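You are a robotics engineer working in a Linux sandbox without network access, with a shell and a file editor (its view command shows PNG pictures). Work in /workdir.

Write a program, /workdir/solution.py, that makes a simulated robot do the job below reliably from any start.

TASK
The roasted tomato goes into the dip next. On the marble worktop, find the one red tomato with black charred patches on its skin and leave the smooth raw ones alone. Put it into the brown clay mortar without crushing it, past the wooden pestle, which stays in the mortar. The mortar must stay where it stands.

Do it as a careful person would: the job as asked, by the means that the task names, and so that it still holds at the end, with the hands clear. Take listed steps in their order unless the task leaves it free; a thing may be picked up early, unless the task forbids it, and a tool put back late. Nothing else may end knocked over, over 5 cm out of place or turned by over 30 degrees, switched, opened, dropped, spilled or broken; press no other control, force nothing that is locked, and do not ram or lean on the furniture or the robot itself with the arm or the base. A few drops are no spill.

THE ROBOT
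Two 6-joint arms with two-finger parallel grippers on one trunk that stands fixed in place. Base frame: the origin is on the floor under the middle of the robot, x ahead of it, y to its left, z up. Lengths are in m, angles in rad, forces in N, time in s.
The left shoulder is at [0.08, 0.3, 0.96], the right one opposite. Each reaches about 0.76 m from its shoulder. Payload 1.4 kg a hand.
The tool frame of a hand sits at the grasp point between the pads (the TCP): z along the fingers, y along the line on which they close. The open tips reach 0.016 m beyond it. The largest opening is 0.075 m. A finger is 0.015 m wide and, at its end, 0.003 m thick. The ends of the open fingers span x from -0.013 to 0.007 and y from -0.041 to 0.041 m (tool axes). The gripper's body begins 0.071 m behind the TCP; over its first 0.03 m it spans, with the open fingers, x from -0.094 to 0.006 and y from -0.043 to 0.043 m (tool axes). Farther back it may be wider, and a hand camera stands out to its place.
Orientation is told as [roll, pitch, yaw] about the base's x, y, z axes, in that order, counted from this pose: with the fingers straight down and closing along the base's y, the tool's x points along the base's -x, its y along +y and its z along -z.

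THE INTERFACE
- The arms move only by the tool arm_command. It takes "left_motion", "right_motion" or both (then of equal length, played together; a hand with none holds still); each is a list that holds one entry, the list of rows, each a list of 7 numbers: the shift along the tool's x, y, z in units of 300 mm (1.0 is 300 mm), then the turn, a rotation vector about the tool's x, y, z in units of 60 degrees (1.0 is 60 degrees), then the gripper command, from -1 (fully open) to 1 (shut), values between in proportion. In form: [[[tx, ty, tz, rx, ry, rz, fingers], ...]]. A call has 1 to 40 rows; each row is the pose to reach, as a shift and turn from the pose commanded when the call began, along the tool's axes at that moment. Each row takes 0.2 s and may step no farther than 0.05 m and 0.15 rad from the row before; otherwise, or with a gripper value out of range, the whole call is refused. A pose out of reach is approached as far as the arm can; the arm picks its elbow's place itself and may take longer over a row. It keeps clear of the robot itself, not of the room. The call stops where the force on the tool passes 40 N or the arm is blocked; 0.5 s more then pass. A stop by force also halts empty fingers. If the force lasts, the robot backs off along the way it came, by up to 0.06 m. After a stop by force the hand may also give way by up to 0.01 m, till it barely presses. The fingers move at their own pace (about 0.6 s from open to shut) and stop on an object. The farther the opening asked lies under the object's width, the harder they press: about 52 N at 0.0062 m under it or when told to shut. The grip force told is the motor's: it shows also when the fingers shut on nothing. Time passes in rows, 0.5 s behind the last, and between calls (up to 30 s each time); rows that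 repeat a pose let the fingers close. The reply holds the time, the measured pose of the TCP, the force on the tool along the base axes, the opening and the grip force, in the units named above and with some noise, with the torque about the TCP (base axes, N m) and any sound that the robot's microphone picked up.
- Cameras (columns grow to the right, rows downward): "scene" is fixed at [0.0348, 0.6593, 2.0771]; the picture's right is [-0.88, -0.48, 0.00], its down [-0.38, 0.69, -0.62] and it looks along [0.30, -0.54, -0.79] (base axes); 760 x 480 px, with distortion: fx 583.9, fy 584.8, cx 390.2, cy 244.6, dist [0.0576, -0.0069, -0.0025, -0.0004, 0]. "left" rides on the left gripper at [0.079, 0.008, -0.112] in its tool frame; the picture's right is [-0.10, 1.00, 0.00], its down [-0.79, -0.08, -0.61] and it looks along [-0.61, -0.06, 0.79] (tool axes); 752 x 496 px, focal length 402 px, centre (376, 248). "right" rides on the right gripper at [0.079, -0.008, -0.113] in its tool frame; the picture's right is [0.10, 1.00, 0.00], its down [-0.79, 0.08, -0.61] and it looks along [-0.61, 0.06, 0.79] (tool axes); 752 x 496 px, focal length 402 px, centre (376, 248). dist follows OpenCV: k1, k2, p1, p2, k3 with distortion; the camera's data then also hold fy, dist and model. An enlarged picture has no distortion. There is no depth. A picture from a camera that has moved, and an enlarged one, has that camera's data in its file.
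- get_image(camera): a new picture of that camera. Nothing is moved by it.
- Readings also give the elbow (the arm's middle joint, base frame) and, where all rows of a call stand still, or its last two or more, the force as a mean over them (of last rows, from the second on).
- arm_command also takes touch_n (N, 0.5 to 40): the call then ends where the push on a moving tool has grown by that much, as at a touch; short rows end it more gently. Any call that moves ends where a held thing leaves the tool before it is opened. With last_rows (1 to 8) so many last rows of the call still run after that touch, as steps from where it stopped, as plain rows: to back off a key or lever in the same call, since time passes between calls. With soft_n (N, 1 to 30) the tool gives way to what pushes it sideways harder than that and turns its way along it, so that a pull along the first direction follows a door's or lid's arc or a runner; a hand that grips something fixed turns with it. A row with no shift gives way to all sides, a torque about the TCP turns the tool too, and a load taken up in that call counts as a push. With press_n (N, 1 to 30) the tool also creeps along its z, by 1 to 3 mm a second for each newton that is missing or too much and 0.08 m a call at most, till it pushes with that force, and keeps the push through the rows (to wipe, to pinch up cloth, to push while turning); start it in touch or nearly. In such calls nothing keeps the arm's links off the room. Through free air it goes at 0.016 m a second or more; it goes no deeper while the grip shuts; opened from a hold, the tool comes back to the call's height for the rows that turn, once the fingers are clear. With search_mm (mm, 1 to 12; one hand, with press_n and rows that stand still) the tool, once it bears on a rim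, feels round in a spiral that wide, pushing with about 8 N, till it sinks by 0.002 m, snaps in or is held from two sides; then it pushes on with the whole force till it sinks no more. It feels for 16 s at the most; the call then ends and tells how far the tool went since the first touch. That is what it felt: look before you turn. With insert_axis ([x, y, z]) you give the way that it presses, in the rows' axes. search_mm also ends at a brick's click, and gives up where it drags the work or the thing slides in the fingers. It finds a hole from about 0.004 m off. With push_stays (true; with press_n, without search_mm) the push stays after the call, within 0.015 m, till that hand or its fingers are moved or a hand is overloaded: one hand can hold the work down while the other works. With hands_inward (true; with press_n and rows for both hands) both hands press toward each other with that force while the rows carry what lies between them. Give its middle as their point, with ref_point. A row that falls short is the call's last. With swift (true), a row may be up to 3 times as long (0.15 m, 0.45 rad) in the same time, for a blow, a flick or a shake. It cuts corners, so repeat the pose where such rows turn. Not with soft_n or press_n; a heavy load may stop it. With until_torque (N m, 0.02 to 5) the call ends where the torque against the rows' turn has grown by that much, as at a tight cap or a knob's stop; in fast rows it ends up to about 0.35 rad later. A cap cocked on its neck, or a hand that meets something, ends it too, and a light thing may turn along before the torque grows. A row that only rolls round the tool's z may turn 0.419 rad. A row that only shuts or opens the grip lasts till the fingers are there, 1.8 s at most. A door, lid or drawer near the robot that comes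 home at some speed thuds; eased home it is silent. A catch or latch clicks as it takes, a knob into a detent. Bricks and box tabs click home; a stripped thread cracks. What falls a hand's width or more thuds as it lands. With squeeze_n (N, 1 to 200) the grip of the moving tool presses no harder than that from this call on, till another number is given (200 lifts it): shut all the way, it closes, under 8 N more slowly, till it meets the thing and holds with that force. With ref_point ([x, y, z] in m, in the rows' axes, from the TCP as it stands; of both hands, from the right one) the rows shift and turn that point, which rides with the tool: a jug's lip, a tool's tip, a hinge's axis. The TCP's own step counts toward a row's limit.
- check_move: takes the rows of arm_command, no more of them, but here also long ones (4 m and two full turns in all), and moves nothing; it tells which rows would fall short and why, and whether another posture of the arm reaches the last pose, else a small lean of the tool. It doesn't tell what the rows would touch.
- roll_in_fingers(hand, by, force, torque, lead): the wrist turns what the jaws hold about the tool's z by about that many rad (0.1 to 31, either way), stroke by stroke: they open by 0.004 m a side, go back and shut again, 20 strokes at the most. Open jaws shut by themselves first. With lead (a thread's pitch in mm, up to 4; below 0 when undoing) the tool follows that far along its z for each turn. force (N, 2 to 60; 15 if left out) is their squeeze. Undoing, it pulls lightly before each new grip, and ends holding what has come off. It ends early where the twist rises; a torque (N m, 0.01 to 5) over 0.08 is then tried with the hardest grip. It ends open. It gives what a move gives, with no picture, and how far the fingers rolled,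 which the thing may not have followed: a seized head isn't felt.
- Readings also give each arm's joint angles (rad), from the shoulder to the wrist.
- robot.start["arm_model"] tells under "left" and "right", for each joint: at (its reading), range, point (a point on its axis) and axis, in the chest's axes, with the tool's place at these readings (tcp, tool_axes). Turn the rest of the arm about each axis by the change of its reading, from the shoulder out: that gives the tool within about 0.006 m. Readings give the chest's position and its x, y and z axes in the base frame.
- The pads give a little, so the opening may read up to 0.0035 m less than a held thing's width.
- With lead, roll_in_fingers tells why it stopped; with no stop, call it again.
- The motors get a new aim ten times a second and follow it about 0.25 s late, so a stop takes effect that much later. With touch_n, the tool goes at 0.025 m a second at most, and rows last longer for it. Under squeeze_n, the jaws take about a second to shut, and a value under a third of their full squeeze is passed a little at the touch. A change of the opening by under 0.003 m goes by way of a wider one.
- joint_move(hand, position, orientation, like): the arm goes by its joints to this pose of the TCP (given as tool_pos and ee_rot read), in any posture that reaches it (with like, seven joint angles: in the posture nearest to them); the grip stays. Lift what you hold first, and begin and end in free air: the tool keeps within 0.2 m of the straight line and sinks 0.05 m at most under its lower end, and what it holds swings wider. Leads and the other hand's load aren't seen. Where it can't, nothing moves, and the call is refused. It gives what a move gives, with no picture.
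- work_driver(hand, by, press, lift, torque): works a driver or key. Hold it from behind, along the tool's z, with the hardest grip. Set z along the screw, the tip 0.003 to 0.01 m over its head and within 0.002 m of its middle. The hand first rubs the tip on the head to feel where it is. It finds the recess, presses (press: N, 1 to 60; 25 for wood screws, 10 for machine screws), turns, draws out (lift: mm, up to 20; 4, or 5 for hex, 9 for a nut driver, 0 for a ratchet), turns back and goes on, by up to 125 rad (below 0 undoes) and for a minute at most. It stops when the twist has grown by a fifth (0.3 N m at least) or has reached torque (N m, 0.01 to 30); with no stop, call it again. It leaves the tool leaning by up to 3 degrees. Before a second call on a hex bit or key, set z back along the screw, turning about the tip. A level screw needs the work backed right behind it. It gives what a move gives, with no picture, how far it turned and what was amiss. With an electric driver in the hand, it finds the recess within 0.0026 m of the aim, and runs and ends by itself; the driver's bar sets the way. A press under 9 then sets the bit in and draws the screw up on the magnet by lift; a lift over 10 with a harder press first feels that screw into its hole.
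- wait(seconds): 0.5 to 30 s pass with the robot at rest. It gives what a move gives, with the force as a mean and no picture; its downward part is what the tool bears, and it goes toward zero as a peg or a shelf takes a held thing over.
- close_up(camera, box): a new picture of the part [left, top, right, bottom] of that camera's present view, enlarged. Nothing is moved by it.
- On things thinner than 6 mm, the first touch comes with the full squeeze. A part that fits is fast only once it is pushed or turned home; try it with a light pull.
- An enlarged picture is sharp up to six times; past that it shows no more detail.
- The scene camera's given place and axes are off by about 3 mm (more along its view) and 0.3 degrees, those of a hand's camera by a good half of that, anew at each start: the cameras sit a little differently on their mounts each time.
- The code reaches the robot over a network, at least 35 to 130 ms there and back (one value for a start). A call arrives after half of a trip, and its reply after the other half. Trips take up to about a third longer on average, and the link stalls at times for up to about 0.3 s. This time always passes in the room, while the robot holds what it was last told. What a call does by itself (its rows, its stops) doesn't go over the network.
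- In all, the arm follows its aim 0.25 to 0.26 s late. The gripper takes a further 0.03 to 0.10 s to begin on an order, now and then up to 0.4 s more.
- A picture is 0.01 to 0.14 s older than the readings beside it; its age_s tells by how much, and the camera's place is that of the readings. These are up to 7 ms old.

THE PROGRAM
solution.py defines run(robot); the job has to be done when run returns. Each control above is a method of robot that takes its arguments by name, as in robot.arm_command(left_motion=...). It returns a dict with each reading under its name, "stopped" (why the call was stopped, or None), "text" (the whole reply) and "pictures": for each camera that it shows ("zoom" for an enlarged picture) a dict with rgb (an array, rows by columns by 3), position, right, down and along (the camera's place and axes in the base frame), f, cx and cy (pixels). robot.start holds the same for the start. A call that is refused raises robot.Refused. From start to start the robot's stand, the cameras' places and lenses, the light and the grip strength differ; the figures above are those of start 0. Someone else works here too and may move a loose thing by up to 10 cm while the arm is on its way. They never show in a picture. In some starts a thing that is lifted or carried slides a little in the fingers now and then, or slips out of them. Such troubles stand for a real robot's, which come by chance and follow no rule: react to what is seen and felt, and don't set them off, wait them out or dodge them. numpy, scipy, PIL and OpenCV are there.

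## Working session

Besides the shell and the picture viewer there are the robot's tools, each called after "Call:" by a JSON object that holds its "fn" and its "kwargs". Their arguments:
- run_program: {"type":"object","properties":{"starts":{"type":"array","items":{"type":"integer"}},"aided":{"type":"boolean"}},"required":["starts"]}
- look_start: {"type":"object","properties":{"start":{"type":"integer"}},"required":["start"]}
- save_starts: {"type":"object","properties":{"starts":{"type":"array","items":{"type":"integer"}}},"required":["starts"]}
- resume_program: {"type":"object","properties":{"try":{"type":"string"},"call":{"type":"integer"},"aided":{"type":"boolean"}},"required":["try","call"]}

Start 0 reads:
clock: 0.0
left_tool_pos: [0.3061, 0.3006, 0.8854]
left_ee_rot: [-0.005, -0.002, 0.0]
left_wrist_force: [0.4, -0.8, 0.0]
left_wrist_torque: [0.02, -0.02, -0.04]
left_grip_width: 0.075
left_gripper_force: 0.1
left_joint angles: [-0.003, 0.138, 0.0, 2.063, 0.939, 1.566, -0.005]
left_elbow: [0.1159, 0.3, 1.222]
right_tool_pos: [0.3056, -0.3001, 0.8846]
right_ee_rot: [0.007, -0.003, 0.0]
right_wrist_force: [-0.7, 0.1, -0.3]
right_wrist_torque: [-0.03, 0.02, 0.01]
right_grip_width: 0.075
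right_gripper_force: 0.2
right_joint angles: [-0.003, 0.138, 0.0, 2.066, 0.935, 1.564, -0.005]
right_elbow: [0.116, -0.3001, 1.222]
chest position: [-0.0, 0.0001, 0.9599]
chest axes: [[1.0, 0.0, 0.0], [0.0, 1.0, 0.0], [0.0, 0.0, 1.0]]
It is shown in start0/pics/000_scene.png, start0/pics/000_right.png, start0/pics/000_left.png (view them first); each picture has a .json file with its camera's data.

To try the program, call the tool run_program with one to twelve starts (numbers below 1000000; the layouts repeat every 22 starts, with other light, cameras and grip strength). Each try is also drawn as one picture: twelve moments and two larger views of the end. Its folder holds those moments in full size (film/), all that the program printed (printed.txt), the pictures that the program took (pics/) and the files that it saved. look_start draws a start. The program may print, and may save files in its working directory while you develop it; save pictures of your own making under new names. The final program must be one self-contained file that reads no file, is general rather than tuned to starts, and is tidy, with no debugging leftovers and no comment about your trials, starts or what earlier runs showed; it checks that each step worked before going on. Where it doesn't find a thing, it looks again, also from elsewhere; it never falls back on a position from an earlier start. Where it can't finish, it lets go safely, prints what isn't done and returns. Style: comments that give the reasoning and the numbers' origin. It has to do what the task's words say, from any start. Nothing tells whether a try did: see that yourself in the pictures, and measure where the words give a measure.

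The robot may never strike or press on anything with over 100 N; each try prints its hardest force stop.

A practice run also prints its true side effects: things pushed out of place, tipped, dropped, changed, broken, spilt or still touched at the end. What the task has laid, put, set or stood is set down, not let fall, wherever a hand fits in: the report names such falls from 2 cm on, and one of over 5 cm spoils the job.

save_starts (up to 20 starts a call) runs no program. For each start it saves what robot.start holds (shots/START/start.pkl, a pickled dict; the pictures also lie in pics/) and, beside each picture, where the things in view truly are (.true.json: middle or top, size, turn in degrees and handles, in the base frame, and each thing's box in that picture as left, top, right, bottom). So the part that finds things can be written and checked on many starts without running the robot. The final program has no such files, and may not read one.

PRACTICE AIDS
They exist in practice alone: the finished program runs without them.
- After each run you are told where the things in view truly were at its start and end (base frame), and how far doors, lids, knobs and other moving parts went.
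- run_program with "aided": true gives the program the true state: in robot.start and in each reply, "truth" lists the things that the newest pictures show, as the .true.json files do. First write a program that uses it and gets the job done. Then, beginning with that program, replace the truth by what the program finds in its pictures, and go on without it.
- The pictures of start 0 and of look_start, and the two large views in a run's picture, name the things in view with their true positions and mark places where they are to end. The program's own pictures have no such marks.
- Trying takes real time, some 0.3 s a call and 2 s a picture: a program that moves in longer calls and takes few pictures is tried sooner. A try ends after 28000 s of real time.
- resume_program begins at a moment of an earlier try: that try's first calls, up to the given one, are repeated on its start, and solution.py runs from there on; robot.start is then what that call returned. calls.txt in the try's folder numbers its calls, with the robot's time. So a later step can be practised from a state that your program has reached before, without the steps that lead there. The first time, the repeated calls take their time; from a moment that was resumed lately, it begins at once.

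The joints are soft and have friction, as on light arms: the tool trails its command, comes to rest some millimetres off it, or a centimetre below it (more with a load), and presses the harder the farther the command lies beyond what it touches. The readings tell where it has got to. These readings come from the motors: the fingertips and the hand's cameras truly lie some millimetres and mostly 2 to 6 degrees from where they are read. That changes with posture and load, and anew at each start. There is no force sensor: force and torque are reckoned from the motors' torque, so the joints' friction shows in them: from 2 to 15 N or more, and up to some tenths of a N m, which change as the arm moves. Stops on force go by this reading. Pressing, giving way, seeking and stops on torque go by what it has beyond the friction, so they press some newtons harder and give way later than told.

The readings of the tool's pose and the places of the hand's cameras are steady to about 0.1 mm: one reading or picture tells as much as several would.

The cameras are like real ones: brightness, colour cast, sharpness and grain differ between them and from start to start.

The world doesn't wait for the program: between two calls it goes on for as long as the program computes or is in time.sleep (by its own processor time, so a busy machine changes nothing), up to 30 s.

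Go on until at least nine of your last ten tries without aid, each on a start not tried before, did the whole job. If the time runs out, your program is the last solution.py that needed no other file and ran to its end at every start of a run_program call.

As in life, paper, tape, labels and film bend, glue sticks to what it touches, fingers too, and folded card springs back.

```bash
cd /workdir; ls -laR . | head -50; cat start0/pics/*.json; nproc; free -g
```

```text
.:
total 16
drwxr-xr-x  4 agent agent 4096 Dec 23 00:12 .
drwxr-xr-x 22 root  root  4096 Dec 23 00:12 ..
drwxr-xr-x  2 agent agent 4096 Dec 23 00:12 pics
drwxr-xr-x  3 agent agent 4096 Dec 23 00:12 start0

./pics:
total 8
drwxr-xr-x 2 agent agent 4096 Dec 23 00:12 .
drwxr-xr-x 4 agent agent 4096 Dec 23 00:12 ..

./start0:
total 12
drwxr-xr-x 3 agent agent 4096 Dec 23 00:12 .
drwxr-xr-x 4 agent agent 4096 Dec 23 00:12 ..
drwxr-xr-x 2 agent agent 4096 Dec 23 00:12 pics

./start0/pics:
total 1624
drwxr-xr-x 2 agent agent   4096 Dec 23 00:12 .
drwxr-xr-x 3 agent agent   4096 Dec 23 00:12 ..
-rw-r--r-- 1 agent agent    196 Jan  1  1970 000_left.json
-rw-r--r-- 1 agent agent 509953 Jan  1  1970 000_left.png
-rw-r--r-- 1 agent agent    196 Jan  1  1970 000_right.json
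-rw-r--r-- 1 agent agent 534690 Jan  1  1970 000_right.png
-rw-r--r-- 1 agent agent    277 Jan  1  1970 000_scene.json
-rw-r--r-- 1 agent agent 591379 Jan  1  1970 000_scene.png
{"position": [0.2274, 0.3092, 0.998], "right": [0.0986, 0.9951, -0.0041], "down": [0.7855, -0.0753, 0.6143], "along": [0.611, -0.0637, -0.789], "f": 402.4, "cx": 376.0, "cy": 248.0, "age_s": 0.11}{"position": [0.2275, -0.308, 0.9966], "right": [-0.0974, 0.9953, 0.0078], "down": [0.7855, 0.072, 0.6147], "along": [0.6112, 0.0661, -0.7887], "f": 402.4, "cx": 376.0, "cy": 248.0, "age_s": 0.11}{"position": [0.0348, 0.6593, 2.0771], "right": [-0.8774, -0.4797, 0.0], "down": [-0.377, 0.6896, -0.6184], "along": [0.2966, -0.5426, -0.7859], "f": 583.9, "cx": 390.2, "cy": 244.6, "fy": 584.8, "dist": [0.0576, -0.0069, -0.0025, -0.0004, 0], "model": "radial", "age_s": 0.11}2
               total        used        free      shared  buff/cache   available
Mem:               3           0           3           0           0           3
Swap:              0           0           0
```

View /workdir/start0/pics/000_scene.png

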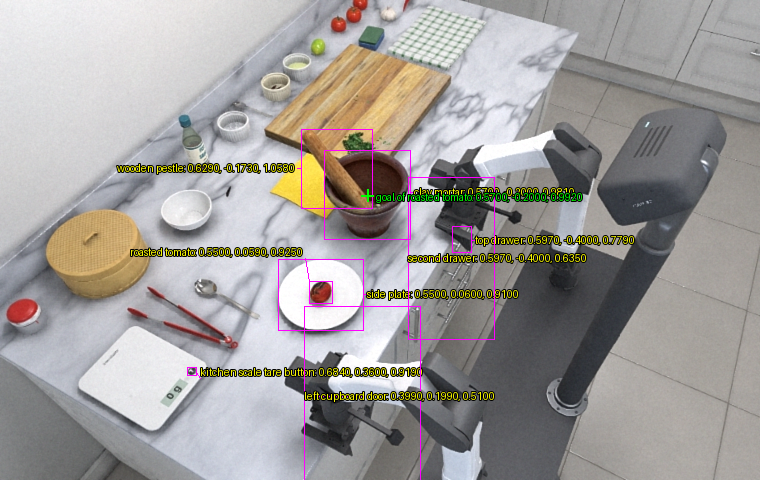

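View /workdir/start0/pics/000_right.png

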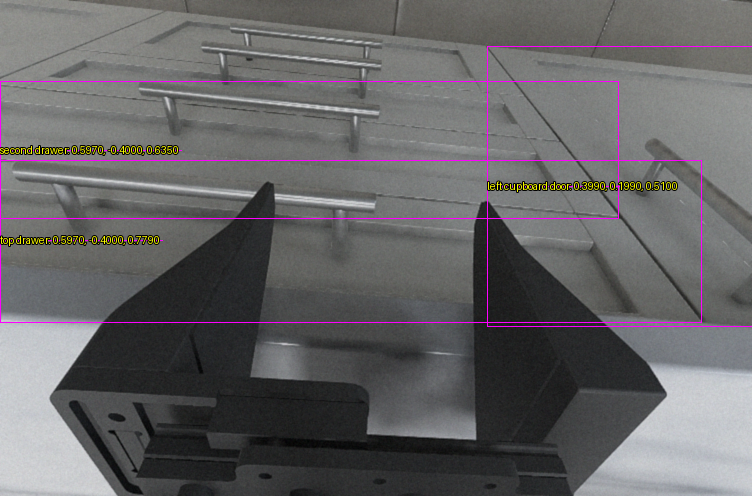

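View /workdir/start0/pics/000_left.png

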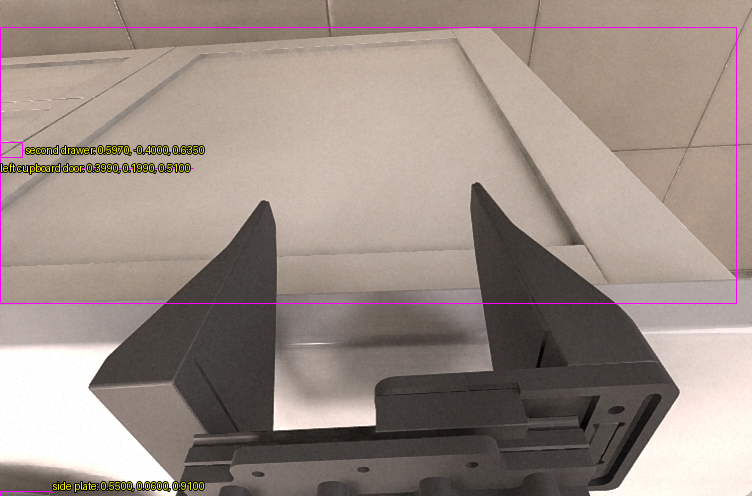

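Call:
{"fn": "save_starts", "kwargs": {"starts": [0,1,2,3,4,5,6,7,8,9,10,11,12,13,14,15,16,17,18,19]}}

```text
shots/0: start.pkl, pics/000_scene.true.json, pics/000_right.true.json, pics/000_left.true.json
shots/1: start.pkl, pics/000_scene.true.json, pics/000_right.true.json, pics/000_left.true.json
shots/2: start.pkl, pics/000_scene.true.json, pics/000_right.true.json, pics/000_left.true.json
shots/3: start.pkl, pics/000_scene.true.json, pics/000_right.true.json, pics/000_left.true.json
shots/4: start.pkl, pics/000_scene.true.json, pics/000_right.true.json, pics/000_left.true.json
shots/5: start.pkl, pics/000_scene.true.json, pics/000_right.true.json, pics/000_left.true.json
shots/6: start.pkl, pics/000_scene.true.json, pics/000_right.true.json, pics/000_left.true.json
shots/7: start.pkl, pics/000_scene.true.json, pics/000_right.true.json, pics/000_left.true.json
shots/8: start.pkl, pics/000_scene.true.json, pics/000_right.true.json, pics/000_left.true.json
shots/9: start.pkl, pics/000_scene.true.json, pics/000_right.true.json, pics/000_left.true.json
shots/10: start.pkl, pics/000_scene.true.json, pics/000_right.true.json, pics/000_left.true.json
shots/11: start.pkl, pics/000_scene.true.json, pics/000_right.true.json, pics/000_left.true.json
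shots/12: start.pkl, pics/000_scene.true.json, pics/000_right.true.json, pics/000_left.true.json
shots/13: start.pkl, pics/000_scene.true.json, pics/000_right.true.json, pics/000_left.true.json
shots/14: start.pkl, pics/000_scene.true.json, pics/000_right.true.json, pics/000_left.true.json
shots/15: start.pkl, pics/000_scene.true.json, pics/000_right.true.json, pics/000_left.true.json
shots/16: start.pkl, pics/000_scene.true.json, pics/000_right.true.json, pics/000_left.true.json
shots/17: start.pkl, pics/000_scene.true.json, pics/000_right.true.json, pics/000_left.true.json
shots/18: start.pkl, pics/000_scene.true.json, pics/000_right.true.json, pics/000_left.true.json
shots/19: start.pkl, pics/000_scene.true.json, pics/000_right.true.json, pics/000_left.true.json
```

```bash
cd /workdir; ls -R shots/0; cat shots/0/pics/000_scene.true.json; echo; python3 -c "
import pickle,pprint
d=pickle.load(open('shots/0/start.pkl','rb'))
for k,v in d.items():
    if k=='pictures':
        for c,p in v.items():
            print(c,{a:(b if a!='rgb' else (b.shape,b.dtype)) for a,b in p.items()})
    else: print(k,repr(v))
"; python3 --version; pip list 2>/dev/null
```

```text
shots/0:
pics
start.pkl

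shots/0/pics:
000_left.json
000_left.png
000_left.true.json
000_right.json
000_right.png
000_right.true.json
000_scene.json
000_scene.png
000_scene.true.json
{"time_s": 0.0, "things": [{"name": "roasted tomato", "centre": [0.55, 0.059, 0.925], "size": [0.058, 0.048, 0.038], "yaw": -90.0, "tilt": 0, "foot_top_z": [0.906, 0.945], "box": [309, 281, 332, 303]}, {"name": "clay mortar", "centre": [0.57, -0.2, 0.981], "size": [0.212, 0.212, 0.162], "yaw": -90.0, "tilt": 0, "foot_top_z": [0.9, 1.062], "box": [324, 150, 410, 239]}, {"name": "top drawer", "centre": [0.597, -0.4, 0.779], "handles": [[0.352, -0.4, 0.797]], "moves": "slides", "axis": [-1.0, 0.0, 0.0], "now": 0.0, "shut_open": [0.0, 0.475], "box": [452, 226, 471, 252]}, {"name": "side plate", "centre": [0.55, 0.06, 0.91], "size": [0.2, 0.197, 0.02], "yaw": -90.0, "tilt": 0, "foot_top_z": [0.9, 0.92], "box": [278, 259, 363, 330]}, {"name": "wooden pestle", "centre": [0.629, -0.173, 1.058], "size": [0.054, 0.054, 0.299], "yaw": -168.0, "tilt": 28, "foot_top_z": [0.913, 1.203], "box": [301, 129, 372, 208]}, {"name": "kitchen scale tare button", "centre": [0.684, 0.36, 0.919], "handles": [[0.684, 0.36, 0.921]], "moves": "slides", "axis": [0.0, 0.0, -1.0], "now": -0.0, "shut_open": [0.0, 0.002], "box": [187, 367, 196, 375]}, {"name": "second drawer", "centre": [0.597, -0.4, 0.635], "handles": [[0.352, -0.4, 0.653]], "moves": "slides", "axis": [-1.0, 0.0, 0.0], "now": 0.0, "shut_open": [0.0, 0.475], "box": [408, 177, 494, 339]}, {"name": "left cupboard door", "centre": [0.399, 0.199, 0.51], "handles": [[0.352, -0.064, 0.747]], "moves": "turns", "axis": [0.0, 0.0, -1.0], "pivot": [0.39, 0.498, 0.509], "now": 0.0, "shut_open": [0.0, 108.0], "box": [304, 306, 420, 489]}]}
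stopped None
text 'clock: 0.0\nleft_tool_pos: [0.3061, 0.3006, 0.8854]\nleft_ee_rot: [-0.005, -0.002, 0.0]\nleft_wrist_force: [0.4, -0.8, 0.0]\nleft_wrist_torque: [0.02, -0.02, -0.04]\nleft_grip_width: 0.075\nleft_gripper_force: 0.1\nleft_joint angles: [-0.003, 0.138, 0.0, 2.063, 0.939, 1.566, -0.005]\nleft_elbow: [0.1159, 0.3, 1.222]\nright_tool_pos: [0.3056, -0.3001, 0.8846]\nright_ee_rot: [0.007, -0.003, 0.0]\nright_wrist_force: [-0.7, 0.1, -0.3]\nright_wrist_torque: [-0.03, 0.02, 0.01]\nright_grip_width: 0.075\nright_gripper_force: 0.2\nright_joint angles: [-0.003, 0.138, 0.0, 2.066, 0.935, 1.564, -0.005]\nright_elbow: [0.116, -0.3001, 1.222]\nchest position: [-0.0, 0.0001, 0.9599]\nchest axes: [[1.0, 0.0, 0.0], [0.0, 1.0, 0.0], [0.0, 0.0, 1.0]]'
clock 0.0
left_tool_pos [0.3061, 0.3006, 0.8854]
left_ee_rot [-0.005, -0.002, 0.0]
left_wrist_force [0.4, -0.8, 0.0]
left_wrist_torque [0.02, -0.02, -0.04]
left_grip_width 0.075
left_gripper_force 0.1
left_joint angles [-0.003, 0.138, 0.0, 2.063, 0.939, 1.566, -0.005]
left_elbow [0.1159, 0.3, 1.222]
right_tool_pos [0.3056, -0.3001, 0.8846]
right_ee_rot [0.007, -0.003, 0.0]
right_wrist_force [-0.7, 0.1, -0.3]
right_wrist_torque [-0.03, 0.02, 0.01]
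right_grip_width 0.075
right_gripper_force 0.2
right_joint angles [-0.003, 0.138, 0.0, 2.066, 0.935, 1.564, -0.005]
right_elbow [0.116, -0.3001, 1.222]
chest position [-0.0, 0.0001, 0.9599]
chest axes [[1.0, 0.0, 0.0], [0.0, 1.0, 0.0], [0.0, 0.0, 1.0]]
scene {'position': array([0.0348, 0.6593, 2.0771]), 'right': array([-0.8774, -0.4797,  0.    ]), 'down': array([-0.377 ,  0.6896, -0.6184]), 'along': array([ 0.2966, -0.5426, -0.7859]), 'f': 583.9, 'cx': 390.2, 'cy': 244.6, 'fy': 584.8, 'dist': array([ 0.0576, -0.0069, -0.0025, -0.0004,  0.    ]), 'model': 'radial', 'age_s': 0.11, 'rgb': ((480, 760, 3), dtype('uint8'))}
right {'position': array([ 0.2275, -0.308 ,  0.9966]), 'right': array([-0.0974,  0.9953,  0.0078]), 'down': array([0.7855, 0.072 , 0.6147]), 'along': array([ 0.6112,  0.0661, -0.7887]), 'f': 402.4, 'cx': 376.0, 'cy': 248.0, 'age_s': 0.11, 'rgb': ((496, 752, 3), dtype('uint8'))}
left {'position': array([0.2274, 0.3092, 0.998 ]), 'right': array([ 0.0986,  0.9951, -0.0041]), 'down': array([ 0.7855, -0.0753,  0.6143]), 'along': array([ 0.611 , -0.0637, -0.789 ]), 'f': 402.4, 'cx': 376.0, 'cy': 248.0, 'age_s': 0.11, 'rgb': ((496, 752, 3), dtype('uint8'))}
arm_model {'left': {'at': [-0.00419, 0.13718, 0.0, 2.06333, 0.93829, 1.56608, -0.00454], 'range': [[-2.58309, 3.01942], [-1.53589, 2.05949], [0.0, 0.0], [0.03491, 3.05433], [-1.53589, 1.53589], [0.03491, 3.10669], [-2.05949, 2.05949]], 'point': [[0.06, 0.3, -0.0409], [0.08, 0.3001, 0.0], [0.08, 0.3001, 0.0], [0.1161, 0.3002, 0.2615], [0.3494, 0.3012, 0.1657], [0.3891, 0.3014, 0.0918], [0.3497, 0.3011, 0.0564]], 'axis': [[0.0, 0.0, -1.0], [-0.0042, 1.0, 0.0], [0.0, 0.0, 0.0], [-0.0042, 1.0, 0.0], [-0.0042, 1.0, 0.0], [1.0, 0.0042, 0.0026], [-0.0026, 0.0046, 1.0]], 'slides': [False, False, False, False, False, False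, False], 'tcp': [0.3061, 0.3005, -0.0747], 'tool_axes': [[-1.0, 0.0004, -0.0026], [0.0004, 1.0, -0.0046], [0.0026, -0.0046, -1.0]]}, 'right': {'at': [-0.00436, 0.13753, 0.0, 2.0663, 0.93515, 1.56347, -0.00489], 'range': [[-2.58309, 3.01942], [-1.53589, 2.05949], [0.0, 0.0], [0.03491, 3.05433], [-1.53589, 1.53589], [0.03491, 3.10669], [-2.05949, 2.05949]], 'point': [[0.06, -0.3, -0.0409], [0.08, -0.3001, 0.0], [0.08, -0.3001, 0.0], [0.1162, -0.3002, 0.2615], [0.3492, -0.3012, 0.165], [0.3889, -0.3014, 0.0911], [0.3495, -0.301, 0.0557]], 'axis': [[0.0, 0.0, 1.0], [0.0043, 1.0, 0.0], [0.0, 0.0, 0.0], [0.0043, 1.0, 0.0], [0.0043, 1.0, 0.0], [-1.0, 0.0043, -0.0026], [0.0026, 0.0073, -1.0]], 'slides': [False, False, False, False, False, False, False], 'tcp': [0.3058, -0.3001, -0.0755], 'tool_axes': [[-1.0, -0.0005, -0.0026], [-0.0006, 1.0, 0.0073], [0.0026, 0.0073, -1.0]]}}
Python 3.13.15
```

Call:
{"fn": "save_starts", "kwargs": {"starts": [20,21,22,23,24,25,26,27,28,29,30,31,32,33,34,35,36,37,38,39]}}

```text
shots/20: start.pkl, pics/000_scene.true.json, pics/000_right.true.json, pics/000_left.true.json
shots/21: start.pkl, pics/000_scene.true.json, pics/000_right.true.json, pics/000_left.true.json
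shots/22: start.pkl, pics/000_scene.true.json, pics/000_right.true.json, pics/000_left.true.json
shots/23: start.pkl, pics/000_scene.true.json, pics/000_right.true.json, pics/000_left.true.json
shots/24: start.pkl, pics/000_scene.true.json, pics/000_right.true.json, pics/000_left.true.json
shots/25: start.pkl, pics/000_scene.true.json, pics/000_right.true.json, pics/000_left.true.json
shots/26: start.pkl, pics/000_scene.true.json, pics/000_right.true.json, pics/000_left.true.json
shots/27: start.pkl, pics/000_scene.true.json, pics/000_right.true.json, pics/000_left.true.json
shots/28: start.pkl, pics/000_scene.true.json, pics/000_right.true.json, pics/000_left.true.json
shots/29: start.pkl, pics/000_scene.true.json, pics/000_right.true.json, pics/000_left.true.json
shots/30: start.pkl, pics/000_scene.true.json, pics/000_right.true.json, pics/000_left.true.json
shots/31: start.pkl, pics/000_scene.true.json, pics/000_right.true.json, pics/000_left.true.json
shots/32: start.pkl, pics/000_scene.true.json, pics/000_right.true.json, pics/000_left.true.json
shots/33: start.pkl, pics/000_scene.true.json, pics/000_right.true.json, pics/000_left.true.json
shots/34: start.pkl, pics/000_scene.true.json, pics/000_right.true.json, pics/000_left.true.json
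shots/35: start.pkl, pics/000_scene.true.json, pics/000_right.true.json, pics/000_left.true.json
shots/36: start.pkl, pics/000_scene.true.json, pics/000_right.true.json, pics/000_left.true.json
shots/37: start.pkl, pics/000_scene.true.json, pics/000_right.true.json, pics/000_left.true.json
shots/38: start.pkl, pics/000_scene.true.json, pics/000_right.true.json, pics/000_left.true.json
shots/39: start.pkl, pics/000_scene.true.json, pics/000_right.true.json, pics/000_left.true.json
```

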